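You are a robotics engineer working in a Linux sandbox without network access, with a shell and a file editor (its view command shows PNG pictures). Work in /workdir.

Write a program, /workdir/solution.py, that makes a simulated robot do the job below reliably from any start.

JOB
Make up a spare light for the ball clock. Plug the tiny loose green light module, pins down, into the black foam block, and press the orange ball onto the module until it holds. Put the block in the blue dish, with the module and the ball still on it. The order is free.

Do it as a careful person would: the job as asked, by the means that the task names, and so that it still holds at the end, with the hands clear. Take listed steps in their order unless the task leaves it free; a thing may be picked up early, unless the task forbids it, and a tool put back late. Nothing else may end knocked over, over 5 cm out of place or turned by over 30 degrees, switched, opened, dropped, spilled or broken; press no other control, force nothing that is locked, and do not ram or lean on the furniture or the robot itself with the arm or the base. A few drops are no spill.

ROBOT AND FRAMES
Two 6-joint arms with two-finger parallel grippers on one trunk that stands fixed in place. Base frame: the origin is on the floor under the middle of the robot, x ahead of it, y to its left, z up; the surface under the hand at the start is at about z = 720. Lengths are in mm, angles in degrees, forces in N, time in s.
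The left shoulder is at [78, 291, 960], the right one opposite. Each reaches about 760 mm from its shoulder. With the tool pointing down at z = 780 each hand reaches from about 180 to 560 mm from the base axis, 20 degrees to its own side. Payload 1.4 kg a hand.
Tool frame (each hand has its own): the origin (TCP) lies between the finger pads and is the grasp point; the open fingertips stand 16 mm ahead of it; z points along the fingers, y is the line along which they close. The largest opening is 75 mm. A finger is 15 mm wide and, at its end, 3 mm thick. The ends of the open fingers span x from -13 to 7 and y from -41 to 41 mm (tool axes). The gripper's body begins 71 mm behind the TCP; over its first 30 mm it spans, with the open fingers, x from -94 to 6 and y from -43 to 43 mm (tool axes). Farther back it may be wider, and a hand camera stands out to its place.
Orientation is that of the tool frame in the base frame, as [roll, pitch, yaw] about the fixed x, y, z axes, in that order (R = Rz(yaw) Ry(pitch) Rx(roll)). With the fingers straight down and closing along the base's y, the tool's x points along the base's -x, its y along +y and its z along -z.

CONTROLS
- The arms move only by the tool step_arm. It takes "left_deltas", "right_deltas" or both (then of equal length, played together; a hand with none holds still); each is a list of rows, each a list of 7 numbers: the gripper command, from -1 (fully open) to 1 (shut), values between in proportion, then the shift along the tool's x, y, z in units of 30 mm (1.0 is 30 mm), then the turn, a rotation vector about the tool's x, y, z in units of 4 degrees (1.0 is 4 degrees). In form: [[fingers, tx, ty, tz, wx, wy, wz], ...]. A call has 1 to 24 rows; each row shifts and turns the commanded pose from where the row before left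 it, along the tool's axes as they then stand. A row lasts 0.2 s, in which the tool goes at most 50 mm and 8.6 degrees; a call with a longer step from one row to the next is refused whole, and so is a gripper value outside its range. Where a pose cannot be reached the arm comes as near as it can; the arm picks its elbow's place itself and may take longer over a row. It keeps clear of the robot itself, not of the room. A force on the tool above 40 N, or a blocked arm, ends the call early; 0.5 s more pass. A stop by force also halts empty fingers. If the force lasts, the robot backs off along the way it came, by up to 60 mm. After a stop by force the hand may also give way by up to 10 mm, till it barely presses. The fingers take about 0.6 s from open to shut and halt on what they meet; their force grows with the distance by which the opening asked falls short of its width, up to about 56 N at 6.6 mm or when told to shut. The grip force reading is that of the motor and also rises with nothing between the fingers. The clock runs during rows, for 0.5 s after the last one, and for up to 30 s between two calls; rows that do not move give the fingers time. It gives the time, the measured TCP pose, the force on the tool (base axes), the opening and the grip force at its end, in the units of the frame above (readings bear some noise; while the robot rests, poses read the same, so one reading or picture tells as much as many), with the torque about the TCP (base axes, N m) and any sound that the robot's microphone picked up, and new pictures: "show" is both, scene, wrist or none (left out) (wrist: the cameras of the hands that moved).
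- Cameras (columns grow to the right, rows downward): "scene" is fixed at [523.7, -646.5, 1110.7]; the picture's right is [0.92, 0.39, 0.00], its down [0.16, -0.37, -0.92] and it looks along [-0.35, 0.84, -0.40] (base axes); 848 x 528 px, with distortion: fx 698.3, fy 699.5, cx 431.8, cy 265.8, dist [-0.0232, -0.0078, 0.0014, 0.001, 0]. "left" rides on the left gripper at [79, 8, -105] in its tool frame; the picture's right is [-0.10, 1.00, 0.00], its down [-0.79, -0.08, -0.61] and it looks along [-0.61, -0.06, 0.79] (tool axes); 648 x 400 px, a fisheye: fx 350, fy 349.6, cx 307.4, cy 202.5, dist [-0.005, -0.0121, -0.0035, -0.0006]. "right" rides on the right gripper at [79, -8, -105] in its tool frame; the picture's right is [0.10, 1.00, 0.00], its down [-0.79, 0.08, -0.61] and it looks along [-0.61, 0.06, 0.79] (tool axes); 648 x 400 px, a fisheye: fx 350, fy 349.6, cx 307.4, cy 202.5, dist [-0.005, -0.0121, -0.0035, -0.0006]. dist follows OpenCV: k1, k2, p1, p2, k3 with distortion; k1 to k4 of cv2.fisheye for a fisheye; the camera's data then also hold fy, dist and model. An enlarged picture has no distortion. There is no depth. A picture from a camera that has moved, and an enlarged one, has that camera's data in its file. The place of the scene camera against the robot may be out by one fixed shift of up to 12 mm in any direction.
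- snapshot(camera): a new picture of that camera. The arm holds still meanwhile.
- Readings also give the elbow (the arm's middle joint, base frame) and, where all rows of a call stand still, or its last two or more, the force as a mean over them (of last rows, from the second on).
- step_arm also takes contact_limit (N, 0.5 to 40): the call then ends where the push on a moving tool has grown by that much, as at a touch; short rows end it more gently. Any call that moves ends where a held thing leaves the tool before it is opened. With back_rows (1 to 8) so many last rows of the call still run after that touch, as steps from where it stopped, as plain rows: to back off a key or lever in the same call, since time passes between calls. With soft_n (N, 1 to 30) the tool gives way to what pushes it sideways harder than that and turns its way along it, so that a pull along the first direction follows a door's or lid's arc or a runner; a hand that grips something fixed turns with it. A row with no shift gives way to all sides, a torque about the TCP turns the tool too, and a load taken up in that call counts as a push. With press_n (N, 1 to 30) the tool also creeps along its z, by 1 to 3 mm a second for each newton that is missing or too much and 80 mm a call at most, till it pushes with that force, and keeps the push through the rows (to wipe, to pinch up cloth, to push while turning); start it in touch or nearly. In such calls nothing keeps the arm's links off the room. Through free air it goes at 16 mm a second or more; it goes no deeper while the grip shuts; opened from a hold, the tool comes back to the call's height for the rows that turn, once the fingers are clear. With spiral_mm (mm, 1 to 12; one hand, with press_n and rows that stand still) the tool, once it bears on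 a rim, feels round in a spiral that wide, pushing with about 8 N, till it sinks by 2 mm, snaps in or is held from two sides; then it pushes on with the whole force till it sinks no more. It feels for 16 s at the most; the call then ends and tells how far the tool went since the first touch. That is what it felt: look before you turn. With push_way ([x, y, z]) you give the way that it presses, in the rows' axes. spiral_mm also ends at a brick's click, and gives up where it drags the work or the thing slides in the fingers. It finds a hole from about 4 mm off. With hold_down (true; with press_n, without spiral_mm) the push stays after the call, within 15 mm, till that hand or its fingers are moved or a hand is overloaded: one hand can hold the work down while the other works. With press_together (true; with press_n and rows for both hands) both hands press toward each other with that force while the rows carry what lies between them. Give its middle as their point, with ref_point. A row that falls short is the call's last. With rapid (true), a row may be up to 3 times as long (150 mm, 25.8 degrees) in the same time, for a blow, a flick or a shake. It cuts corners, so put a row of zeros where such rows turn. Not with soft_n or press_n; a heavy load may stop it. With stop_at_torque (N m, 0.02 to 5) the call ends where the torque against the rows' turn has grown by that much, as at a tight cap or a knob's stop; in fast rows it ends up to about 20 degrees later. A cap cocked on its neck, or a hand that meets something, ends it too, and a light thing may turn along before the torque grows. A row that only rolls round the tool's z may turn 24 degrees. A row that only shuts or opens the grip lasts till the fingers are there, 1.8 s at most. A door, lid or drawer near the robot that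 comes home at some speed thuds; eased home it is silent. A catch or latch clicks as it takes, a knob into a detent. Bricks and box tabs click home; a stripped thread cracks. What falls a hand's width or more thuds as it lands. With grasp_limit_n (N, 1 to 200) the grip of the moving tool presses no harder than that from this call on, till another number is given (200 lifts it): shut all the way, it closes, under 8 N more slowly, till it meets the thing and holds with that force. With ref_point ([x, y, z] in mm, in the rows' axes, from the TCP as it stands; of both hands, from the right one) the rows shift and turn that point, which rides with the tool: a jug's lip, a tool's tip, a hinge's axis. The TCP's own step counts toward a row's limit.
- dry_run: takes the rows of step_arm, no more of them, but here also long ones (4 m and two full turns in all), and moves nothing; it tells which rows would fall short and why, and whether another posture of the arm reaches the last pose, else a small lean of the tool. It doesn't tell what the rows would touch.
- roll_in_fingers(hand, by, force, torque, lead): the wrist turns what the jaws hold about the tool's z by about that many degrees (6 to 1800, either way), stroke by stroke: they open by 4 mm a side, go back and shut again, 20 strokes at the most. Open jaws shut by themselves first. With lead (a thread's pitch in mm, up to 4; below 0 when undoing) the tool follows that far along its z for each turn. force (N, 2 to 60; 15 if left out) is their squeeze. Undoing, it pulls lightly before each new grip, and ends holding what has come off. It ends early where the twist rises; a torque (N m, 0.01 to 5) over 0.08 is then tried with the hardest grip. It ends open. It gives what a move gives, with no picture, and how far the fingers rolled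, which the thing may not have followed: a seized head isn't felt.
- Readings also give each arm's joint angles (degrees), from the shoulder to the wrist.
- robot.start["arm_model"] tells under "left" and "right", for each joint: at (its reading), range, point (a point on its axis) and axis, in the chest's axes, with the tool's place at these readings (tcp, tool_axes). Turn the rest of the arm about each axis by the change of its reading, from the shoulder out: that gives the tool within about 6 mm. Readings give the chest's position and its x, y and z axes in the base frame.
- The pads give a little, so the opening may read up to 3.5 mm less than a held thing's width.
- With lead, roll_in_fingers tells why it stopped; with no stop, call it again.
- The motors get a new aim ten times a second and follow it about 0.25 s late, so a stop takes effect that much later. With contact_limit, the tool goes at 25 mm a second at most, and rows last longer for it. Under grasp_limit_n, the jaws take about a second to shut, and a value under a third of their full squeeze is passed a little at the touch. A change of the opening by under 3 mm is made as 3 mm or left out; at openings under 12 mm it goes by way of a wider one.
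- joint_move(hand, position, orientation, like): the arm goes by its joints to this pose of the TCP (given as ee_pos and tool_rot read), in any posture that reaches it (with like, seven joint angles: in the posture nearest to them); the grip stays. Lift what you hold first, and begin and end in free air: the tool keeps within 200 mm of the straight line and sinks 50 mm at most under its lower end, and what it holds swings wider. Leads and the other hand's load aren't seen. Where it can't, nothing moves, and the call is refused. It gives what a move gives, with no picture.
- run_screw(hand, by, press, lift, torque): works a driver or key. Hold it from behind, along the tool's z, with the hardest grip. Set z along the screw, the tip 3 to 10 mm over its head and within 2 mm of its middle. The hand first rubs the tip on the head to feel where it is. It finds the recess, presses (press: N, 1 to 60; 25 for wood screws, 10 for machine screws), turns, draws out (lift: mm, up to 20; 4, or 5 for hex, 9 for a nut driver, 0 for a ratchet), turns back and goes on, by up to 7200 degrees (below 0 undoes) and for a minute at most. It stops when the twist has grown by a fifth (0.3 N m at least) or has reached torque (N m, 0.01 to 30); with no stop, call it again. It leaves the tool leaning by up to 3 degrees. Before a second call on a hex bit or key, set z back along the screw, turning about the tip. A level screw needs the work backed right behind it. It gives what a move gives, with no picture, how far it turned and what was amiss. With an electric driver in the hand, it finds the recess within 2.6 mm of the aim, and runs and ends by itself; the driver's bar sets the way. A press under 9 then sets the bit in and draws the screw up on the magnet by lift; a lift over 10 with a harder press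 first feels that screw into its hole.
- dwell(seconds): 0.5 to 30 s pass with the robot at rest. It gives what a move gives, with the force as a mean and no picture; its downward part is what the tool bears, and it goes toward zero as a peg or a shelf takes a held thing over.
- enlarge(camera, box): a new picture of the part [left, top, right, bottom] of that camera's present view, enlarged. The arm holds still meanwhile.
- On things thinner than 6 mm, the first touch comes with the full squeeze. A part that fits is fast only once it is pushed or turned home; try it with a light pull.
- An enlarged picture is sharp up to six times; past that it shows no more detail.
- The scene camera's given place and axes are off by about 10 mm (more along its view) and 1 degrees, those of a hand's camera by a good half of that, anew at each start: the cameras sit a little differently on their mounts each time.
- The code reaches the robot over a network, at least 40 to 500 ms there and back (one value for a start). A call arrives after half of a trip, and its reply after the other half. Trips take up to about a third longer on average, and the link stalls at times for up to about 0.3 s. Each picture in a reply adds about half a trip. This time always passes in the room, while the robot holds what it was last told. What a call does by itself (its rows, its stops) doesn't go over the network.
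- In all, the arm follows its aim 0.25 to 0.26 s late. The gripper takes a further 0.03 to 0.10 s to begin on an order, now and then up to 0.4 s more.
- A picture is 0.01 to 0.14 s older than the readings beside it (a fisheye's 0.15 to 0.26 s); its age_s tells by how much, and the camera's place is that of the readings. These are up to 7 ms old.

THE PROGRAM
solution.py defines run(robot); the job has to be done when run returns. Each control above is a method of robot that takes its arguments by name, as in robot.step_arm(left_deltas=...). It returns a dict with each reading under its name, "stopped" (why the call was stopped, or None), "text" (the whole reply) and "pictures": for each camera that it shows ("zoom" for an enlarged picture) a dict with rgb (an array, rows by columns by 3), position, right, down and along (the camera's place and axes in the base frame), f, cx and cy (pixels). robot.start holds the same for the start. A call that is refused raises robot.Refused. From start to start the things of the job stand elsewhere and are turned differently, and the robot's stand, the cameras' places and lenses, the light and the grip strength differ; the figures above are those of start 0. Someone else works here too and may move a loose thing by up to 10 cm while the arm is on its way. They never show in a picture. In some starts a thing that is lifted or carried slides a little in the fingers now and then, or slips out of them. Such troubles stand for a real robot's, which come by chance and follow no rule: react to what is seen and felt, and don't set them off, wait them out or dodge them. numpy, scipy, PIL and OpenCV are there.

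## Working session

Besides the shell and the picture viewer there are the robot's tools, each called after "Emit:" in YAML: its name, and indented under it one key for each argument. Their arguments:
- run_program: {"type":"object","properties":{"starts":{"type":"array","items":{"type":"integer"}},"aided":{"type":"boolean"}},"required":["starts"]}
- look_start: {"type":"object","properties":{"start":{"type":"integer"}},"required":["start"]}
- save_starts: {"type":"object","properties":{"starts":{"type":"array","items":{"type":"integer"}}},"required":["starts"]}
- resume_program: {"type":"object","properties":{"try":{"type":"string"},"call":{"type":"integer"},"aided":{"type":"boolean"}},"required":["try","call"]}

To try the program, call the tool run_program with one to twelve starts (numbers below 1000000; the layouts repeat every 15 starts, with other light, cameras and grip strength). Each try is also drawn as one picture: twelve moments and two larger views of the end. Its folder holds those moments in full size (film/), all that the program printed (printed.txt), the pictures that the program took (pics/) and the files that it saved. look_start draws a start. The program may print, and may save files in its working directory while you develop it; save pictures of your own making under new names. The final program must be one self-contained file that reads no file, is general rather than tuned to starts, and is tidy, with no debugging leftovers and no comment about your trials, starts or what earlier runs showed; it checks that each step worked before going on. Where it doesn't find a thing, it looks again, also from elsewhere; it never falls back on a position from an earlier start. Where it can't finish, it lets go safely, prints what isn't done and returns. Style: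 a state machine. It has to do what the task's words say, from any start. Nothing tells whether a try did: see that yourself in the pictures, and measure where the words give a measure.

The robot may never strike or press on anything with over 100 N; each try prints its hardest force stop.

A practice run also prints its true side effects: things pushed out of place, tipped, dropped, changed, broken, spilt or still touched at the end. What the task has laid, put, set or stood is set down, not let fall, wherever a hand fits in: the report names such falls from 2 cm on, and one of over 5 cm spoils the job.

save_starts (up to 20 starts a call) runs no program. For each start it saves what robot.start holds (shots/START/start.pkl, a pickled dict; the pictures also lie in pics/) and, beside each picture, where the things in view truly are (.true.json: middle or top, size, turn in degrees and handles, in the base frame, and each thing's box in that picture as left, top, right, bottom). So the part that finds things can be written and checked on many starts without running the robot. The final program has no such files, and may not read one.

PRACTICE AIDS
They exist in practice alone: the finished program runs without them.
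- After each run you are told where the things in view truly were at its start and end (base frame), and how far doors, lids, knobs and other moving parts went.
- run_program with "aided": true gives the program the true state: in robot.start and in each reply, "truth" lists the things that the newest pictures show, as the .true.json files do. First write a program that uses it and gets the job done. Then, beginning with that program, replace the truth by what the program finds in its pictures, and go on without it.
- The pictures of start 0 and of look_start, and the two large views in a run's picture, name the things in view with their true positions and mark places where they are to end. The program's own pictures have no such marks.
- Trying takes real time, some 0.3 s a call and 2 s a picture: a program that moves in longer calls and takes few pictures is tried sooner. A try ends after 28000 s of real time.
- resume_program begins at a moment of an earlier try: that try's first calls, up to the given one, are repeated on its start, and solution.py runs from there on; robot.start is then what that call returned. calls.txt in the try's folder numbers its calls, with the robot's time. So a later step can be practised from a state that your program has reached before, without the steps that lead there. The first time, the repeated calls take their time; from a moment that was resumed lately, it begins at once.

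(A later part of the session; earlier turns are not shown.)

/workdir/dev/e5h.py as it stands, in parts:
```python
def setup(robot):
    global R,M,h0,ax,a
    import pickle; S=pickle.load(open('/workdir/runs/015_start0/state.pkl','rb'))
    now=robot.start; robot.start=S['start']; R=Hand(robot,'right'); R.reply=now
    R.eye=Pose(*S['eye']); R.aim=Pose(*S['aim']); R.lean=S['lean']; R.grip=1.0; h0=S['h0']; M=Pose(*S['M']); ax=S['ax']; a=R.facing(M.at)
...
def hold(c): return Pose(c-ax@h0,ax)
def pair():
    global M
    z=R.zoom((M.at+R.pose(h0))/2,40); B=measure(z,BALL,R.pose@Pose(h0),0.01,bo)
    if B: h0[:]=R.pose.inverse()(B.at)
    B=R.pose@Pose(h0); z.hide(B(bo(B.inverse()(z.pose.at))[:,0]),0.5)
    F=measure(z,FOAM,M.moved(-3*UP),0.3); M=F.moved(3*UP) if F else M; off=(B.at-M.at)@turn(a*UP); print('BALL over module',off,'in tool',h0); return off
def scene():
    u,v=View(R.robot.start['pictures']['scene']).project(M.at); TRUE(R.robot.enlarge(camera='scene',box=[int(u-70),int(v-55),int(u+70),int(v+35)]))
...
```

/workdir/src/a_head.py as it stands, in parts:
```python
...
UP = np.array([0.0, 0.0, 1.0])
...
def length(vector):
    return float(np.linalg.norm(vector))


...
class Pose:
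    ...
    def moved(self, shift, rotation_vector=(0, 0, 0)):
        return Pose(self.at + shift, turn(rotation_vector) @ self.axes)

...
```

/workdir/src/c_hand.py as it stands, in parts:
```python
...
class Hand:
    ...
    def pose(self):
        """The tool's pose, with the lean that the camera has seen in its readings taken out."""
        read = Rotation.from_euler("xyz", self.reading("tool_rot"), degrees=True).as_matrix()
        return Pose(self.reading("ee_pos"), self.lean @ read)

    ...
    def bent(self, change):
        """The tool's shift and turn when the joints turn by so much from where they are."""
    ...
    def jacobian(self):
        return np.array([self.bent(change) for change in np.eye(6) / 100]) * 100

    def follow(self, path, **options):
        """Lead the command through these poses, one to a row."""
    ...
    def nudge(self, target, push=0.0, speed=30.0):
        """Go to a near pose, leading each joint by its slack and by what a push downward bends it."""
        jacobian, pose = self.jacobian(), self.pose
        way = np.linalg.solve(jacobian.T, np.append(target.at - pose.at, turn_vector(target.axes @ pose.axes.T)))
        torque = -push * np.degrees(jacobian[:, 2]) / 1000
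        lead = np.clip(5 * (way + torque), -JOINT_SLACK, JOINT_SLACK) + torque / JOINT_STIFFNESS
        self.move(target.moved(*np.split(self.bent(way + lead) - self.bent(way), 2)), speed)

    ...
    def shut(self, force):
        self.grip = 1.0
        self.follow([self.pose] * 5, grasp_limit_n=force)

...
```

```bash
cd /workdir; ls; ls runs | tail -5; grep -E "LAND|heard" runs/020_start0/printed.txt | cut -c1-220 | head -40
```

```text
dev
pics
runs
shots
solution.py
src
start0
016_start0
017_start0
018_start0
019_start0
020_start0
LAND BALL over module [-1.   0.4 21.8] in tool [-1.5  0.   7. ]
LAND BALL over module [ 1.5  0.3 21.6] in tool [-1.5  0.1  7. ]
 r t111.9 n6 at[384.4  69.6 769.8] lead[2.3 1.2 8.2] F[ 4.4  4.6 -1.7] w38.8 g30.5   {'heard': 'snap'}
LAND BALL over module [ 0.8  0.4 19.9] in tool [-1.5  0.   7. ]
LAND BALL over module [ 0.9  0.4 19.9] in tool [-1.4  0.   6.9]
LAND BALL over module [ 0.9  0.4 19.8] in tool [-1.5  0.   7. ]
LAND BALL over module [ 0.9  0.5 19.8] in tool [-1.4  0.1  6.9]
LAND BALL over module [ 0.9  0.4 19.8] in tool [-1.5  0.1  7. ]
LAND BALL over module [ 0.6  0.4 19.9] in tool [-1.5  0.   7. ]
LAND BALL over module [ 0.9  0.4 19.8] in tool [-1.5  0.1  7.1]
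LAND BALL over module [ 0.5  0.4 20. ] in tool [-1.4  0.   7. ]
LAND BALL over module [ 0.4  0.3 20. ] in tool [-1.5  0.   7. ]
```

```bash
cd /workdir; cat src/a_head.py src/c_hand.py
```

```text
"""Make up a spare clock light: module into the foam block, ball onto the module, block into the dish.

The joint readings are some millimetres and degrees off, so each fine move is steered by the hand
camera: it is calibrated on the fingertips, and the known outline of each part is fitted to its
pictures. Lengths are in mm, angles in degrees, forces in N.
"""
from dataclasses import dataclass
from typing import Callable

import cv2
import numpy as np
from scipy.optimize import least_squares
from scipy.spatial.transform import Rotation

UP = np.array([0.0, 0.0, 1.0])
BENCH_Z = 720.0
BENCH_X, BENCH_Y = (150, 700), (-420, 420)

FOAM_SIZE, FOAM_ROUNDING = np.array([50.0, 40.0, 8.0]), 1.6
BOARD_SIZE = np.array([31.0, 20.0, 2.9])
RING_PLACE, RING_RADIUS, RING_HOLE = (12.8, 7.3), 2.04, 1.12
COLLAR_RADIUS, COLLAR_HEIGHT = 4.05, 2.4
BALL_RADIUS = 20.0
DISH_SIZE = np.array([95.0, 95.0, 22.0])

IDLE_JOINT = 2
JOINT_SLACK = np.array([0.2, 0.7, 0.15, 0.0, 0.1, 0.0])
JOINT_STIFFNESS = np.array([1.4, 1.4, 1.4, 0.35, 0.2, 0.2])

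FULL_OPENING = 75.0
TIP = np.array([0.0, 0.0, 16.0])
# A finger's outline as its hand camera sees it: tool axes, with y counted from the pad.
FINGER = np.array([[7.2, 18.7, -40.0], [6.9, 7.1, -11.8], [6.4, 2.6, 16.0],
                   [6.3, 0.0, 16.0], [-4.8, 0.0, 16.0], [-24.6, 0.0, -8.0]])


# ---------------------------------------------------------------- geometry

def length(vector):
    return float(np.linalg.norm(vector))


def unit(vectors):
    return vectors / (np.linalg.norm(vectors, axis=-1, keepdims=True) + 1e-12)


def turn(rotation_vector):
    return Rotation.from_rotvec(rotation_vector, degrees=True).as_matrix()


def turn_vector(matrix):
    return Rotation.from_matrix(matrix).as_rotvec(degrees=True)


def turn_onto(start, end):
    """The shortest turn that takes one direction onto another."""
    axis = np.cross(start, end)
    return turn(unit(axis) * np.degrees(np.arctan2(length(axis), np.dot(start, end))))


def wrap(angle, period=360.0):
    return (angle + period / 2) % period - period / 2


def bearing(vector):
    return float(np.degrees(np.arctan2(vector[1], vector[0])))


def ramp(values, zero, one):
    return np.clip((values - zero) / (one - zero), 0, 1)


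def lattice(*spans):
    """All points of a grid about zero; each span is (half width, step)."""
    lines = [np.arange(-half, half + 1e-6, step) for half, step in spans]
    return np.stack(np.meshgrid(*lines), -1).reshape(-1, len(spans))


class Pose:
    """A place and its axes (columns). Called on points, it takes them out of its own frame."""

    def __init__(self, at, axes=None):
        self.at = np.array(at, float)
        self.axes = np.eye(3) if axes is None else axes

    def __call__(self, points):
        return np.asarray(points, float) @ self.axes.T + self.at

    def __matmul__(self, other):
        return Pose(self(other.at), self.axes @ other.axes)

    def inverse(self):
        return Pose(-self.at @ self.axes, self.axes.T)

    def moved(self, shift, rotation_vector=(0, 0, 0)):
        return Pose(self.at + shift, turn(rotation_vector) @ self.axes)

    @property
    def yaw(self):
        return bearing(self.axes[:, 0])

    @property
    def tilt(self):
        return float(np.degrees(np.arccos(np.clip(self.axes[2, 2], -1, 1))))


# ---------------------------------------------------------------- arms

def pointing(heading, slant=0.0):
    """Tool axes with the fingers down, slanted toward the heading, and closing across it."""
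    return turn(heading * UP) @ turn([0, 180 - slant, 0])


class Hand:
    """One arm with its gripper and camera."""

    def __init__(self, robot, side):
        self.robot, self.side, self.reply = robot, side, robot.start
        self.model = robot.start["arm_model"][side]
        self.shoulder = np.add(self.model["point"][0], robot.start["chest position"])
        self.lean = np.eye(3)
        self.aim = self.pose
        self.eye = self.pose.inverse() @ View(robot.start["pictures"][side]).pose
        self.grip = -1.0
        self.sounds = ""

    def reading(self, name):
        return np.array(self.reply[f"{self.side}_{name}"], float)

    @property
    def pose(self):
        """The tool's pose, with the lean that the camera has seen in its readings taken out."""
        read = Rotation.from_euler("xyz", self.reading("tool_rot"), degrees=True).as_matrix()
        return Pose(self.reading("ee_pos"), self.lean @ read)

    @property
    def opening(self):
        return float(self.reading("width"))

    def facing(self, point):
        return bearing(point - self.shoulder)

    def distance(self, point):
        return length((point - self.shoulder)[:2])

    def heading(self, pose=None):
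        pose = pose or self.pose
        ahead = self.facing(pose.at)
        return ahead + wrap(bearing(pose.axes[:, 1]) - 90 - ahead)

    def bent(self, change):
        """The tool's shift and turn when the joints turn by so much from where they are."""
        model, tools = self.model, []
        for angles in self.reading("joint angles") + np.outer([0, 1], np.insert(change, IDLE_JOINT, 0)):
            link = Pose([0, 0, 0])
            for point, axis, angle in zip(model["point"], model["axis"], angles - model["at"]):
                spin = turn(np.multiply(axis, angle))
                link = link @ Pose(point - spin @ point, spin)
            tools.append(link @ Pose(model["tcp"]))
        return np.append(tools[1].at - tools[0].at, self.lean @ turn_vector(tools[1].axes @ tools[0].axes.T))

    def jacobian(self):
        return np.array([self.bent(change) for change in np.eye(6) / 100]) * 100

    def follow(self, path, **options):
        """Lead the command through these poses, one to a row."""
        for first in range(0, len(path), 24):
            rows = []
            for pose in path[first:first + 24]:
                shift = (pose.at - self.aim.at) @ self.lean.T @ self.aim.axes
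                spin = turn_vector(self.aim.axes.T @ pose.axes)
                rows.append([self.grip, *map(float, shift / 30), *map(float, spin / 4)])
                self.aim = pose
            self.reply = self.robot.step_arm(**{f"{self.side}_deltas": rows}, **options)
            self.sounds += str(self.reply.get("heard", ""))
            TRACE(self, rows, options)
            if self.reply["stopped"]:
                self.aim = self.pose
                break

    def line_to(self, target, speed):
        start = self.aim
        swing = self.heading(target) - self.heading(start)
        rest = turn_vector(start.axes.T @ turn(-swing * UP) @ target.axes)
        count = int(np.ceil(max(length(target.at - start.at) / (0.2 * speed), np.hypot(swing, length(rest)) / 6, 1)))
        return [Pose(start.at + share * (target.at - start.at), turn(share * swing * UP) @ start.axes @ turn(share * rest))
                for share in np.arange(1, count + 1) / count]

    def move(self, target, speed=120.0):
        self.follow(self.line_to(target, speed) + [target])

    def shift(self, vector, speed=60.0):
        self.move(self.pose.moved(vector), speed)

    def nudge(self, target, push=0.0, speed=30.0):
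        """Go to a near pose, leading each joint by its slack and by what a push downward bends it."""
        jacobian, pose = self.jacobian(), self.pose
        way = np.linalg.solve(jacobian.T, np.append(target.at - pose.at, turn_vector(target.axes @ pose.axes.T)))
        torque = -push * np.degrees(jacobian[:, 2]) / 1000
        lead = np.clip(5 * (way + torque), -JOINT_SLACK, JOINT_SLACK) + torque / JOINT_STIFFNESS
        self.move(target.moved(*np.split(self.bent(way + lead) - self.bent(way), 2)), speed)

    def settle(self, target, tolerance=0.8, tries=6):
        aim = target
        for _ in range(tries):
            self.nudge(aim)
            miss = target.at - self.pose.at
            if length(miss * [1, 1, 0.6]) < tolerance:
                return
            aim = aim.moved(0.3 * miss)

    def open_to(self, opening):
        self.grip = float(np.clip(1 - 2 * opening / FULL_OPENING, -1, 1))
        self.follow([self.aim] * 3)

    def shut(self, force):
        self.grip = 1.0
        self.follow([self.pose] * 5, grasp_limit_n=force)

    def view_of(self, picture):
        view, tool = View(picture, self.pose @ self.eye), self.pose
        finger = np.vstack([[8, 30, -65], FINGER, [-60, 0, -33], [-60, 30, -70]]) + [0, self.opening / 2, 0]
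        for side in (1, -1):
            view.hide(tool(finger * [1, side, 1]), 0.7)
        view.hide(tool([[-38, -80, -38], [-38, 0, -38], [-38, 80, -38], [-38, 80, -110], [-38, -80, -110]]))
        return view

    def snapshot(self):
        return self.view_of(self.robot.snapshot(camera=self.side)["pictures"][self.side])

    def enlargement(self, point, radius):
        wide = View(self.robot.start["pictures"][self.side], self.pose @ self.eye)
        size = np.array(wide.rgb.shape[1::-1])
        half = np.clip(radius * wide.scale_at(point), 45, 150)
        middle = np.clip(wide.project(point), half, size - half)
        box = [int(edge) for edge in (*(middle - half), *(middle + half))]
        return self.robot.enlarge(camera=self.side, box=box)["pictures"]["zoom"]

    def zoom(self, point, radius):
        return self.view_of(self.enlargement(point, radius))

    def calibrate(self):
        """Find where the camera sits on the hand from where it sees the fingers."""
        view = View(self.enlargement(self.pose([0, 0, -5]), 48), self.pose @ self.eye)
        image, fingers = view.shade((-0.5, -0.3, -0.2)), fingers_outline(self.opening)
        shifts = lattice((20, 1.25), (20, 1.25), (20, 4)) @ view.pose.axes.T
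        tool, _ = search(view, image, lambda eye: fingers, self.pose, shifts, [0], 1.4, 0.3)
        tool, support = fit(view, image, lambda eye: fingers, tool, np.array([9, 9, 9, 1, 1, 1]), (2.5, 1.5, 0.8, 0.5))
        if support > 0.6:
            self.eye = tool.inverse() @ view.pose
        return support > 0.6

    def level(self, flat):
        """Take a thing that lies flat as a spirit level; gives its pose as seen after that."""
        fix = turn_onto(flat.axes[:, 2], UP)
        self.lean, self.aim = fix @ self.lean, Pose(self.aim.at, fix @ self.aim.axes)
        return Pose(self.pose.at + fix @ (flat.at - self.pose.at), fix @ flat.axes)
```

```bash
cd /workdir; cat src/b_vision.py
```

```text
# ---------------------------------------------------------------- outlines
# An outline is an array of short segments that run clockwise round a thing as the camera sees it.

def line(start, end, count, trim=0.1):
    share = np.linspace(trim, 1 - trim, count + 1)[:, None]
    points = np.asarray(start) * (1 - share) + np.asarray(end) * share
    return np.stack([points[:-1], points[1:]], 1)


def circle(middle, radius, count, facing=UP):
    angle = np.linspace(0, -2 * np.pi, count + 1)
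    points = radius / np.cos(np.pi / count) * np.column_stack([np.cos(angle), np.sin(angle), 0 * angle])
    points = points @ turn_onto(UP, facing).T + middle
    return np.stack([points[:-1], points[1:]], 1)


def box_outline(size, eye, rounding=0.0, trim=0.08):
    """A box with rounded edges and its origin in the middle of its top."""
    core = size - 2 * rounding
    corners = np.array([[1, 1, 0], [1, -1, 0], [-1, -1, 0], [-1, 1, 0], [1, 1, 0]]) * core / 2
    sides = []
    for start, end in zip(corners[:-1], corners[1:]):
        drop = (rounding + core[2] * (np.dot(eye - start, start + end) > 0)) * UP
        offset = rounding * unit(np.cross(eye - start + drop, end - start)) - drop
        sides.append(line(start + offset, end + offset, 14, trim))
    return np.concatenate(sides)


def foam_outline(eye):
    return box_outline(FOAM_SIZE, eye, FOAM_ROUNDING)


def board_outline(eye):
    return box_outline(BOARD_SIZE * [1, 1, 0], eye)


def dish_outline(eye):
    return box_outline(DISH_SIZE * [1, 1, 0.8], eye, trim=0.2)


def marks_outline(eye):
    """The module's white marks: four rings round its holes and the far side of the lamp's collar."""
    parts = []
    for signs in ((1, 1), (1, -1), (-1, -1), (-1, 1)):
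        middle = np.append(np.multiply(signs, RING_PLACE), 0)
        parts += [circle(middle, RING_RADIUS, 16), circle(middle, RING_HOLE, 8)[:, ::-1]]
    collar = circle(COLLAR_HEIGHT * UP, COLLAR_RADIUS, 32)
    return np.concatenate(parts + [collar[collar[:, 0, :2] @ eye[:2] < 0]])


def ball_outline(eye, squash=1.0):
    """A ball, squashed along its y to that share of its width."""
    radii = BALL_RADIUS * np.array([1, squash, 1])
    share = 1 / length(eye / radii) ** 2
    return circle(eye / radii * share, np.sqrt(1 - share), 72, unit(eye / radii)) * radii


def fingers_outline(opening):
    parts = []
    for side in (1, -1):
        corners = ((FINGER + [0, opening / 2, 0]) * [1, side, 1])[::-side]
        for start, end in zip(corners[:-1], corners[1:]):
            parts.append(line(start, end, 2 + int(length(end - start) / 3), 0.12))
    return np.concatenate(parts)


@dataclass(frozen=True)
class Thing:
    name: str
    height: float        # of its origin over what it lies on
    radius: float
    symmetry: float      # the turn after which it looks the same
    likeness: Callable   # 0 to 1, from redness, blueness and brightness against the bench's
    outline: Callable
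    sharp_outline: Callable
    contrast: tuple      # weights of log red, green and blue that are high inside it; none: any change counts


def foam_likeness(red, blue, bright):
    return ramp(red, -0.15, -0.3) * ramp(red, -0.85, -0.7) * ramp(blue, 0.1, 0.25) * ramp(bright, 0.4, 0.1)


def module_likeness(red, blue, bright):
    green_or_white = np.maximum(ramp(red + blue, -0.15, -0.3), ramp(bright, -0.1, 0.2))
    return ramp(red, -0.18, -0.33) * ramp(blue, 0.6, 0.45) * green_or_white


def ball_likeness(red, blue, bright):
    return ramp(red - blue, 0.15, 0.35) * ramp(red, -0.1, 0.05)


def dish_likeness(red, blue, bright):
    return ramp(red, -0.2, -0.45) * ramp(blue, 0.2, 0.45)


FOAM = Thing("foam block", FOAM_SIZE[2], 32, 180, foam_likeness, foam_outline, foam_outline, (-1, 0, 0.5))
MODULE = Thing("light module", BOARD_SIZE[2], 19, 180, module_likeness, board_outline, marks_outline, (0.5, 0, 0.5))
BALL = Thing("ball", BALL_RADIUS, 22, 10, ball_likeness, ball_outline, ball_outline, ())
DISH = Thing("dish", DISH_SIZE[2], 62, 90, dish_likeness, dish_outline, dish_outline, (-1, 0, 0.7))


# ---------------------------------------------------------------- vision

class View:
    """One picture with its camera's model and pose."""

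    def __init__(self, picture, pose=None):
        self.rgb = np.asarray(picture["rgb"])
        self.log = np.log(cv2.GaussianBlur(self.rgb.astype(np.float32), (0, 0), 0.8) + 10)
        self.pose = pose or Pose(picture["position"],
                                 np.column_stack([picture[axis] for axis in ("right", "down", "along")]))
        self.focal = np.array([picture["f"], picture.get("fy", picture["f"])])
        self.middle = np.array([picture["cx"], picture["cy"]])
        self.fisheye, self.dist = picture.get("model") == "fisheye", picture.get("dist")
        self.clear = np.ones(self.rgb.shape[:2], np.float32)

    def project(self, points):
        local = (np.asarray(points, float) - self.pose.at) @ self.pose.axes
        xy = local[..., :2] / np.maximum(local[..., 2:], 1.0)
        square = np.sum(xy * xy, axis=-1, keepdims=True) + 1e-12
        if self.fisheye:
            angle = np.arctan(np.sqrt(square))
            xy = xy / np.sqrt(square) * angle * np.polyval([*self.dist[::-1], 1], angle ** 2)
        elif self.dist is not None:
            xy = xy * np.polyval([self.dist[4], self.dist[1], self.dist[0], 1], np.minimum(square, 1.5))
        return xy * self.focal + self.middle

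    def scale_at(self, point):
        return self.focal[0] / length(point - self.pose.at)

    def hide(self, points, margin=1.5):
        """Rule out the part of the picture that this polygon covers."""
        corners = [self.project(points).round().astype(np.int32)]
        cv2.fillPoly(self.clear, corners, 0)
        cv2.polylines(self.clear, corners, True, 0, 1 + int(2 * margin * self.scale_at(points.mean(0))))

    def shows(self, pixels):
        return sample(self.clear, pixels, cv2.BORDER_CONSTANT) > 0.99

    def shade(self, contrast):
        return self.log @ np.float32(contrast) if contrast else 3 * (self.log - cv2.GaussianBlur(self.log, (0, 0), 4))

    def tints(self):
        """Redness, blueness and brightness of each pixel against the bench's own."""
        tints = self.log @ np.float32([[1, 0, 1 / 3], [-1, -1, 1 / 3], [0, 1, 1 / 3]])
        points = bench_grid(0, 10)
        pixels = self.project(points)
        bench = sample(tints, pixels)[self.shows(pixels)]
        bench = bench[bench[:, 0] >= np.percentile(bench[:, 0], 30)]
        return np.moveaxis(tints - np.median(bench, 0), -1, 0)


def sample(image, pixels, border=cv2.BORDER_REPLICATE):
    grid = np.float32(pixels if pixels.ndim == 3 else pixels[None])
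    values = cv2.remap(image, grid, None, cv2.INTER_LINEAR, borderMode=border)
    return values if pixels.ndim == 3 else values[0]


def fall_of(image, inside, outside):
    return np.linalg.norm(inside - outside, axis=-1) if image.ndim == 3 else inside - outside


def bench_grid(height, step):
    y, x = np.meshgrid(np.arange(*BENCH_Y, step), np.arange(*BENCH_X, step))
    return np.stack([x, y, np.full(x.shape, BENCH_Z + height)], -1)


def outward(ends):
    return unit((ends[:, 1] - ends[:, 0])[:, ::-1] * [1, -1])


def search(view, image, outline, guess, shifts, yaws, gap, cap=1.0):
    """Try an outline at many poses; gives the one where the image falls most from inside to outside."""
    best = (guess, -np.inf)
    for yaw in yaws:
        pose = guess.moved(0, yaw * UP)
        segments = pose(outline(pose.inverse()(view.pose.at))[::2])
        step = outward(view.project(segments)) * max(1.5, gap * view.scale_at(pose.at))
        pixels = view.project(segments.mean(1) + shifts[:, None])
        fall = np.clip(fall_of(image, sample(image, pixels - step), sample(image, pixels + step)) / cap, -1, 1)
        shown = view.shows(pixels)
        scores = (fall * shown).sum(1) / np.maximum(shown.sum(1), 0.8 * shown.sum(1).max() + 1)
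        if scores.max() > best[1]:
            best = (pose.moved(shifts[scores.argmax()]), float(scores.max()))
    return best


def find_edges(view, image, segments, reach):
    """For each segment, the steepest fall of the image within so many pixels across it."""
    ends = view.project(segments)
    middle, normal = ends.mean(1), outward(ends)
    steps = np.arange(-reach - 1.5, reach + 1.6, 0.5)
    across = middle[:, None] + steps[:, None] * normal[:, None]
    along = (ends[:, 1] - ends[:, 0])[:, None]
    profile = np.mean([sample(image, across + share * along) for share in np.linspace(-0.4, 0.4, 7)], 0)
    fall, steps = fall_of(image, profile[:, :-4], profile[:, 4:]), steps[2:-2]
    peak = 1 + np.argmax((fall * (1 - 0.3 * (steps / reach) ** 2))[:, 1:-1], 1)
    before, top, after = (fall[np.arange(len(peak)), peak + k] for k in (-1, 0, 1))
    offset = steps[peak] + np.clip(0.25 * (after - before) / np.maximum(2 * top - before - after, 1e-6), -1, 1)
    shown = view.shows(middle)
    return middle + offset[:, None] * normal, normal, shown, shown & (top > 0.04)


def fit(view, image, outline, guess, slack, reaches):
    """Pull an outline onto the image's edges; `slack` is the guess's doubt in shift and turn.

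    Gives the pose and the share of the outline that lies on an edge."""
    change, scale = np.zeros(6), view.scale_at(guess.at)
    for reach in reaches:
        pose = guess.moved(change[:3], change[3:])
        segments = outline(pose.inverse()(view.pose.at))
        reach = max(2.0, reach * scale)
        edges, normal, shown, found = find_edges(view, image, pose(segments), reach)

        def misses(x):
            return np.sum((view.project(guess.moved(x[:3], x[3:])(segments.mean(1))) - edges) * normal, 1)

        def residuals(x):
            miss = misses(x)[found] / (reach / 5)
            return np.append(np.sign(miss) * np.sqrt(np.log1p(miss ** 2)), 2 * x / slack)

        change = least_squares(residuals, change, x_scale=slack, diff_step=None, max_nfev=25).x
    on_edge = found & (np.abs(misses(change)) < max(1.0, 0.2 * scale))
    return guess.moved(change[:3], change[3:]), on_edge.sum() / max(shown.sum(), 0.35 * len(shown))


def spot(view, thing, near=None, within=150.0, base=0.0):
    """Find a thing in a wide picture by its colour and outline; gives a rough pose and a score."""
    likeness = np.float32(thing.likeness(*view.tints()))
    points = bench_grid(base + thing.height, 2)
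    pixels = view.project(points)
    plan = sample(likeness, pixels) * view.shows(pixels)
    blob = cv2.GaussianBlur(plan, (0, 0), thing.radius / 5) - cv2.GaussianBlur(plan, (0, 0), thing.radius / 2)
    peaks = (blob > 0.12) & (blob == cv2.dilate(blob, np.ones((15, 15))))
    if near is not None:
        peaks &= np.linalg.norm(points[..., :2] - near[:2], axis=-1) < within
    step = thing.radius / 16
    shifts, yaws = lattice((6 * step, step), (6 * step, step), (0, 1)), np.arange(0, thing.symmetry, 10)
    best = (None, 0.0)
    for point in points[peaks][np.argsort(-blob[peaks])[:4]]:
        pose, _ = search(view, likeness, thing.outline, Pose(point), shifts, yaws, 2.5 * step)
        pose, _ = fit(view, likeness, thing.outline, pose, np.array([9, 9, 3, 0.01, 0.01, 9]), (3 * step, step))
        _, score = search(view, likeness, thing.outline, pose, np.zeros((1, 3)), [0], 2.5 * step)
        if score > max(best[1], 0.55):
            best = (pose, score)
    return best


def measure(view, thing, guess, tilt_slack=5.0, outline=None):
    """Fit a thing's sharp outline in an enlarged picture; gives its pose, or None."""
    image, outline = view.shade(thing.contrast), outline or thing.sharp_outline
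    across = turn_onto(UP, unit(view.pose.at - guess.at)).T
    grain = 0.4 if thing in (MODULE, BALL) else 1.0
    shifts = lattice((18 * grain, grain), (18 * grain, grain), (12, 4)) @ across
    guess, _ = search(view, image, outline, guess, shifts, [0] if thing is BALL else np.arange(-9, 10, 3), 1.1 * grain, 0.5)
    slack = np.array([9, 9, 9, tilt_slack, tilt_slack, tilt_slack if thing is BALL else 9])
    pose, support = fit(view, image, outline, guess, slack, grain * np.array([1.8, 1.2, 0.7, 0.45]))
    DEBUG(view, thing, outline, pose, support)
    return pose if support > 0.6 else None
```

```bash
cd /workdir; cat dev/dbg.py dev/e3.py dev/e5h.py dev/e5.py
```

```text
np.set_printoptions(precision=1,suppress=True,linewidth=200)
_N=[0]; _F=[]; _T={}
def DEBUG(v,th,outline,pose,sup):
    im=cv2.cvtColor((255*(v.rgb/255.)**.7).astype('u1'),cv2.COLOR_RGB2BGR)
    uv=v.project(pose(outline(pose.inverse()(v.pose.at))).mean(1))
    for p,s in zip(uv,v.shows(uv)):
        if np.abs(p).max()<5000: cv2.circle(im,(int(p[0]*16),int(p[1]*16)),28,(255,0,255) if s else (0,255,255),-1,cv2.LINE_AA,4)
    _N[0]+=1; _F.append((cv2.imencode('.png',v.rgb)[1],v.pose.at,v.pose.axes,v.focal,v.middle,cv2.imencode('.png',v.clear.astype('u1'))[1],th.name,pose.at,pose.axes,sup)); cv2.imwrite(f'fit_{_N[0]:03d}.jpg',im)
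    print(f'   fit{_N[0]} {th.name} sup {sup:.2f} at {pose.at} yaw {pose.yaw:.1f} tilt {pose.tilt:.1f}')
def TRUE(r):
    for o in r.get('truth') or []:
        if o['centre'][0]<690 and o['name'] in ('black foam block','light module from the foam block','ping pong ball','blue dish'):
            s=(o['centre'],o.get('yaw'),o.get('tilt'))
            if _T.get(o['name'])!=s: print('      TRUE',o['name'][:12],*s,o.get('foot_top_z'))
            _T[o['name']]=s
_LOG=[]
def TRACE(h,part,options):
    r=h.reply
    extra={k:v for k,v in r.items() if not k.startswith(('left_','right_','chest','truth','pict','text','time','stopped')) and 'joints allow' not in k}
    _LOG.append((h.side,h.jacobian(),np.r_[h.aim.at-h.pose.at,turn_vector(h.aim.axes@h.pose.axes.T)],h.reading('wrist_force'),h.reading('moment')))
    print(f" {h.side[0]} t{r['time']} n{len(part)} at{h.pose.at} lead{h.aim.at-h.pose.at} F{h.reading('wrist_force')} w{h.opening} g{h.reading('gripper_force')}",options or '',r['stopped'] or '',extra or '')
    TRUE(r)
def SAVE():
    import pickle; pickle.dump(_LOG,open('log.pkl','wb')); pickle.dump(_F,open('fits.pkl','wb'))
def rel(a,b):
    p=a.inverse()@b; return f'{p.at.round(2).tolist()} rot {turn_vector(p.axes)}'
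def look(h,th,near,base=0):
    for i in range(4):
        p,s=spot(h.snapshot(),th,near,base=base)
        p=p and measure(h.zoom(p.at,th.radius+6),th,p)
        if p: return h.level(p)
        h.robot.dwell(seconds=1)
def run(robot):
  try:
    TRUE(robot.start); L=Hand(robot,'left'); R=Hand(robot,'right')
    R.grip=0.0; R.move(Pose([300,-300,900],pointing(0))); print(R.calibrate(),R.eye.at)
    m=np.array(_T['light module from the foam block'][0]); f=np.array(_T['black foam block'][0]); b=np.array(_T['ping pong ball'][0])
    L.grip=0.0; L.move(Pose(m+[20,-10,110],pointing(L.facing(m)))); print(L.calibrate(),L.eye.at)
    p,s=spot(L.snapshot(),MODULE,m)
    def grasp(p,h): 
        a=L.facing(p.at); return Pose(p.at+(16-2.7+h)*UP,pointing(a+wrap(p.yaw-a,180)))
    L.move(grasp(p,45)); p=look(L,MODULE,p.at); L.move(grasp(p,25)); p=look(L,MODULE,p.at)
    L.open_to(29)
    L.settle(grasp(p,12)); p=look(L,MODULE,p.at); print('in tool',rel(L.pose,p))
    for z in (6,2,0,0): L.nudge(grasp(p,z)); print('miss',grasp(p,z).at-L.pose.at)
    L.shut(15); q=measure(L.zoom(p.at,22),MODULE,p); print('in tool',rel(L.pose,q)); held=L.pose.inverse()@q
    L.shift(30*UP); q=measure(L.zoom(L.pose(held.at),22),MODULE,L.pose@held); print('in tool',rel(L.pose,q)); held=L.pose.inverse()@q
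    a=L.facing(f); L.move(Pose(f+turn(a*UP)@[35,0,0]+(16+22)*UP,pointing(a)),80)
    F,s=spot(L.snapshot(),FOAM,f); F=measure(L.zoom(F.at,35),FOAM,F,0.3)
    def over(F,h,dx=0,dy=0,dyaw=0):
        cur=L.pose@held; y=cur.yaw+wrap(F.yaw-cur.yaw,180)+dyaw
        return Pose(F([dx,dy,2.7+h]),turn(y*UP))@held.inverse()
    def both(F,M):
        z=L.zoom(F.at,38); M=measure(z,MODULE,M); z.hide(M(np.array([[1,1,0],[1,-1,0],[-1,-1,0],[-1,1,0]])*[17,11,0])); F2=measure(z,FOAM,F,0.3) or F
        print('MODULE on foam',rel(F2,M),'tool',rel(L.pose,M)); return F2,M
    def scene(at):
        u,v=View(robot.start['pictures']['scene']).project(at); TRUE(robot.enlarge(camera='scene',box=[int(u-70),int(v-55),int(u+70),int(v+35)]))
    L.settle(over(F,10)); F,M=both(F,L.pose@held)
    for z in (6,3,1,0,-1,-1,-1):
        L.settle(over(F,z),tries=3); F,M=both(F,L.pose@held)
        if L.sounds: break
    L.nudge(L.pose,3); L.open_to(34); L.nudge(L.pose.moved(25*UP)); L.shift(60*UP); L.move(Pose([300,300,900],pointing(0)))
    # ball
    HOLD=np.array([-3,0,6.]); ax=pointing(R.facing(b),10)
    def hold(c,ax,h=HOLD): return Pose(c-ax@h,ax)
    R.open_to(75); R.move(hold(b+70*UP,ax)); Bp,s=spot(R.snapshot(),BALL,b); Bp=measure(R.zoom(Bp.at,26),BALL,Bp)
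    R.settle(hold(Bp.at+10*UP,ax)); Bp=measure(R.zoom(Bp.at,26),BALL,Bp); R.open_to(50)
    for i in range(3): R.nudge(hold(Bp.at,ax)); print('ball in tool',R.pose.inverse()(Bp.at))
    Bp=measure(R.zoom(Bp.at,26),BALL,Bp); print('ball in tool',R.pose.inverse()(Bp.at)); h0=R.pose.inverse()(Bp.at)*[1,0,1]
    def bo(e): return ball_outline(e,min(1,(R.opening+.6)/40))
    def inhand(z=None):
        B=measure(z or R.zoom(R.pose(h0),26),BALL,R.pose@Pose(h0),0.01,bo); print('held ball in tool',B and R.pose.inverse()(B.at))
        if B: h0[:]=R.pose.inverse()(B.at)
    R.shut(7); inhand()
    R.nudge(R.pose.moved(45*UP)); inhand()
    f=np.array(_T['black foam block'][0]); a=R.facing(f); ax=turn((a-R.heading())*UP)@R.pose.axes
    R.move(hold(f+turn(a*UP)@[25,0,0]+60*UP,ax,h0),80); M=look(R,MODULE,f,8); ax0=ax; ax=R.lean@ax
    def pair(M):
        z=R.zoom((M.at+R.pose(h0))/2,42); inhand(z); B=R.pose@Pose(h0); z.hide(B(bo(B.inverse()(z.pose.at))[:,0]),0.5)
        M=measure(z,MODULE,M,0.3) or M; print('BALL over module',(B.at-M.at)@turn(a*UP)); return M
    R.settle(hold(M.at+42*UP,ax,h0),1.5); M=pair(M)
    R.settle(hold(M.at+30*UP,ax,h0)); M=pair(M)
    R.settle(hold(M.at+30*UP,ax,h0)); M=pair(M); R.follow([R.aim])
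    import pickle; pickle.dump(dict(eye=(R.eye.at,R.eye.axes),aim=(R.aim.at,R.aim.axes),lean=R.lean,h0=h0,M=(M.at,M.axes),ax=ax,start=robot.start),open('state.pkl','wb'))
  finally: SAVE()
def setup(robot):
    global R,M,h0,ax,a
    import pickle; S=pickle.load(open('/workdir/runs/015_start0/state.pkl','rb'))
    now=robot.start; robot.start=S['start']; R=Hand(robot,'right'); R.reply=now
    R.eye=Pose(*S['eye']); R.aim=Pose(*S['aim']); R.lean=S['lean']; R.grip=1.0; h0=S['h0']; M=Pose(*S['M']); ax=S['ax']; a=R.facing(M.at)
def bo(e): return ball_outline(e,min(1,(R.opening+.6)/40))
def hold(c): return Pose(c-ax@h0,ax)
def pair():
    global M
    z=R.zoom((M.at+R.pose(h0))/2,40); B=measure(z,BALL,R.pose@Pose(h0),0.01,bo)
    if B: h0[:]=R.pose.inverse()(B.at)
    B=R.pose@Pose(h0); z.hide(B(bo(B.inverse()(z.pose.at))[:,0]),0.5)
    F=measure(z,FOAM,M.moved(-3*UP),0.3); M=F.moved(3*UP) if F else M; off=(B.at-M.at)@turn(a*UP); print('BALL over module',off,'in tool',h0); return off
def scene():
    u,v=View(R.robot.start['pictures']['scene']).project(M.at); TRUE(R.robot.enlarge(camera='scene',box=[int(u-70),int(v-55),int(u+70),int(v+35)]))
_D=DEBUG
def DEBUG(*a):
    import io,contextlib
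    with contextlib.redirect_stdout(io.StringIO()): _D(*a)
def run(robot):
    setup(robot)
    R.shut(40); pair()
    for i in range(20):
        R.nudge(hold(M.at+21.5*UP+turn(a*UP)@[0.8,-0.5,0]),1.0); print('LAND',end=' '); off=pair()
        if off[2]<22.6 and length(off[:2])<0.6: break
        R.nudge(hold(M.at+31*UP))
    for n in (14,18,22,26,30):
        p=R.pose; J=R.jacobian(); lead=-np.degrees(J[:,2])/1000/JOINT_STIFFNESS
        R.follow([p.moved(*np.split(R.bent(lead*k*n),2)) for k in (.4,.7,1,1,.7,.4,.15)]); print('PULSE',n,end=' '); off=pair()
        if R.sounds or length(off[:2])>2: break
    R.nudge(R.pose); pair(); R.nudge(R.pose.moved(15*UP)); scene()
```

```bash
cd /workdir; cut -c1-200 runs/020_start0/printed.txt | grep -v fit | head -50; ls runs/020_start0 runs/020_start0/film | head -80
```

```text
 r t104.0 n5 at[386.2  72.  773.5] lead[ 0.8  0.5 -0.4] F[-2.1 -2.5 -0.2] w38.8 g30.5 {'grasp_limit_n': 40}  
      TRUE black foam b [394.0, 60.0, 724.0] -21.0 0 [720.0, 728.0]
      TRUE light module [394.0, 60.0, 732.0] 159.0 0 [728.0, 736.0]
      TRUE blue dish [351.0, -160.0, 731.0] -145.0 0 [720.0, 742.0]
      TRUE ping pong ba [393.0, 60.0, 762.0] -75.0 1 [742.0, 782.0]
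BALL over module [-0.9  0.7 30.4] in tool [-1.8  0.   7.3]
 r t106.0 n5 at[386.3  70.5 763.5] lead[-0.2 -3.4 -8.9] F[-3.  -1.7  2.8] w38.8 g31.0   
      TRUE black foam b [393.0, 60.0, 724.0] -21.0 0 [720.0, 728.0]
      TRUE light module [393.0, 60.0, 732.0] 159.0 0 [728.0, 736.0]
      TRUE ping pong ba [392.0, 59.0, 753.0] -75.0 1 [733.0, 773.0]
LAND BALL over module [-1.   0.4 21.8] in tool [-1.5  0.   7. ]
 r t108.0 n5 at[385.7  70.1 769. ] lead[2.8 1.6 8.9] F[ 5.7  5.7 -2.8] w38.8 g30.2   
      TRUE black foam b [392.0, 59.0, 724.0] -21.0 0 [720.0, 728.0]
      TRUE light module [392.0, 59.0, 732.0] 159.0 0 [728.0, 736.0]
      TRUE ping pong ba [391.0, 58.0, 757.0] -75.0 1 [737.0, 777.0]
 r t109.8 n6 at[386.7  70.9 763.5] lead[ -0.6  -5.1 -10.1] F[-1.1 -0.1  2.4] w38.8 g30.3   
      TRUE black foam b [392.0, 58.0, 724.0] -21.0 0 [720.0, 728.0]
      TRUE light module [392.0, 58.0, 732.0] 159.0 0 [728.0, 736.0]
      TRUE ping pong ba [393.0, 59.0, 753.0] -75.0 1 [733.0, 773.0]
LAND BALL over module [ 1.5  0.3 21.6] in tool [-1.5  0.1  7. ]
 r t111.9 n6 at[384.4  69.6 769.8] lead[2.3 1.2 8.2] F[ 4.4  4.6 -1.7] w38.8 g30.5   {'heard': 'snap'}
      TRUE black foam b [391.0, 56.0, 730.0] -21.0 1 [726.0, 735.0]
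      TRUE light module [391.0, 57.0, 738.0] 159.0 1 [734.0, 743.0]
      TRUE ping pong ba [391.0, 57.0, 758.0] -75.0 1 [737.0, 778.0]
 r t113.7 n6 at[385.1  69.4 761.9] lead[-0.8 -4.5 -8.4] F[-5.8 -6.3  1.4] w38.8 g30.7   
      TRUE black foam b [391.0, 57.0, 724.0] -21.0 1 [720.0, 728.0]
      TRUE light module [391.0, 57.0, 732.0] 159.0 1 [728.0, 736.0]
      TRUE ping pong ba [391.0, 58.0, 751.0] -75.0 1 [731.0, 772.0]
LAND BALL over module [ 0.8  0.4 19.9] in tool [-1.5  0.   7. ]
 r t115.8 n6 at[384.1  67.2 768.2] lead[ 2.  2. 10.] F[ 2.5  2.5 -2.6] w38.8 g31.1   
      TRUE black foam b [390.0, 55.0, 729.0] -21.0 1 [724.0, 733.0]
      TRUE light module [390.0, 55.0, 737.0] 159.0 1 [733.0, 741.0]
      TRUE ping pong ba [390.0, 56.0, 756.0] -75.0 1 [736.0, 777.0]
 r t117.6 n6 at[383.5  67.2 762. ] lead[-1.3 -2.5 -8.3] F[-3.6 -4.8  2.1] w38.8 g30.7   
      TRUE black foam b [390.0, 55.0, 724.0] -21.0 1 [720.0, 728.0]
      TRUE light module [390.0, 55.0, 732.0] 159.0 1 [728.0, 736.0]
      TRUE ping pong ba [390.0, 56.0, 751.0] -75.0 1 [731.0, 772.0]
LAND BALL over module [ 0.9  0.4 19.9] in tool [-1.4  0.   6.9]
 r t119.8 n6 at[382.5  66.4 771. ] lead[1.8 0.8 7.2] F[ 4.4  4.8 -1.5] w38.8 g30.9   
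      TRUE black foam b [389.0, 54.0, 732.0] -21.0 1 [727.0, 736.0]
      TRUE light module [389.0, 54.0, 740.0] 159.0 1 [735.0, 744.0]
      TRUE ping pong ba [389.0, 54.0, 759.0] -75.0 1 [739.0, 779.0]
 r t121.5 n6 at[381.8  64.5 762. ] lead[-0.2 -3.  -8.1] F[-4.3 -4.   1.7] w38.8 g30.7   
      TRUE black foam b [388.0, 53.0, 724.0] -21.0 1 [720.0, 728.0]
      TRUE light module [388.0, 53.0, 732.0] 159.0 1 [728.0, 736.0]
      TRUE ping pong ba [388.0, 53.0, 751.0] -75.0 1 [731.0, 772.0]
LAND BALL over module [ 0.9  0.4 19.8] in tool [-1.5  0.   7. ]
 r t123.7 n6 at[379.9  62.9 769.2] lead[2.8 1.4 9. ] F[ 2.9  3.5 -1.6] w38.8 g31.0   
      TRUE black foam b [386.0, 51.0, 730.0] -21.0 1 [726.0, 734.0]
      TRUE light module [386.0, 51.0, 738.0] 159.0 1 [734.0, 742.0]
runs/020_start0:
calls.txt
film
film.png
fit_001.jpg
fit_002.jpg
fit_003.jpg
fit_004.jpg
fit_005.jpg
fit_006.jpg
fit_007.jpg
fit_008.jpg
fit_009.jpg
fit_010.jpg
fit_011.jpg
fit_012.jpg
fit_013.jpg
fit_014.jpg
fit_015.jpg
fit_016.jpg
fit_017.jpg
fit_018.jpg
fit_019.jpg
fit_020.jpg
fit_021.jpg
fit_022.jpg
fit_023.jpg
fit_024.jpg
fit_025.jpg
fit_026.jpg
fit_027.jpg
fit_028.jpg
pics
printed.txt
solution.py

runs/020_start0/film:
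00_101s.png
01_108s.png
02_108s.png
03_114s.png
04_120s.png
05_128s.png
06_128s.png
07_136s.png
08_143s.png
09_151s.png
10_151s.png
11_151s.png
```

```bash
cd /workdir; cat > dev/e6.py <<'EOF'
def rub(h, sway, reach):
    J=h.jacobian(); per=np.array([length(J[3,:3]),length(J[4,:3])]); base=h.aim
    k=np.arange(1,23)
    path=[base.moved(*np.split(h.bent(np.array([0,0,0,r/per[0],t/per[1],0])),2)) for r,t in zip(reach*np.interp(k,[0,3,20,23],[0,1,-1,0]), sway*np.sin(k*np.pi/2))]
    h.follow(path+[base,base])
def run(robot):
    setup(robot)
    R.shut(25); pair()
    J=R.jacobian(); print(J)
    for i in range(6):
        R.nudge(hold(M.at+21.5*UP),1.0); print('LAND',end=' '); off=pair()
        if off[2]<22.8:
            for j in range(3):
                if R.sounds: break
                rub(R,3,3); print('RUB',end=' '); off=pair()
        if R.sounds: break
        R.nudge(hold(M.at+31*UP))
    R.nudge(R.pose); pair(); R.nudge(R.pose.moved(15*UP)); scene()
    print('\n'*30)
EOF
cat src/a_head.py dev/dbg.py src/b_vision.py src/c_hand.py dev/e5h.py dev/e6.py > solution.py
```

```text
(no output)
```

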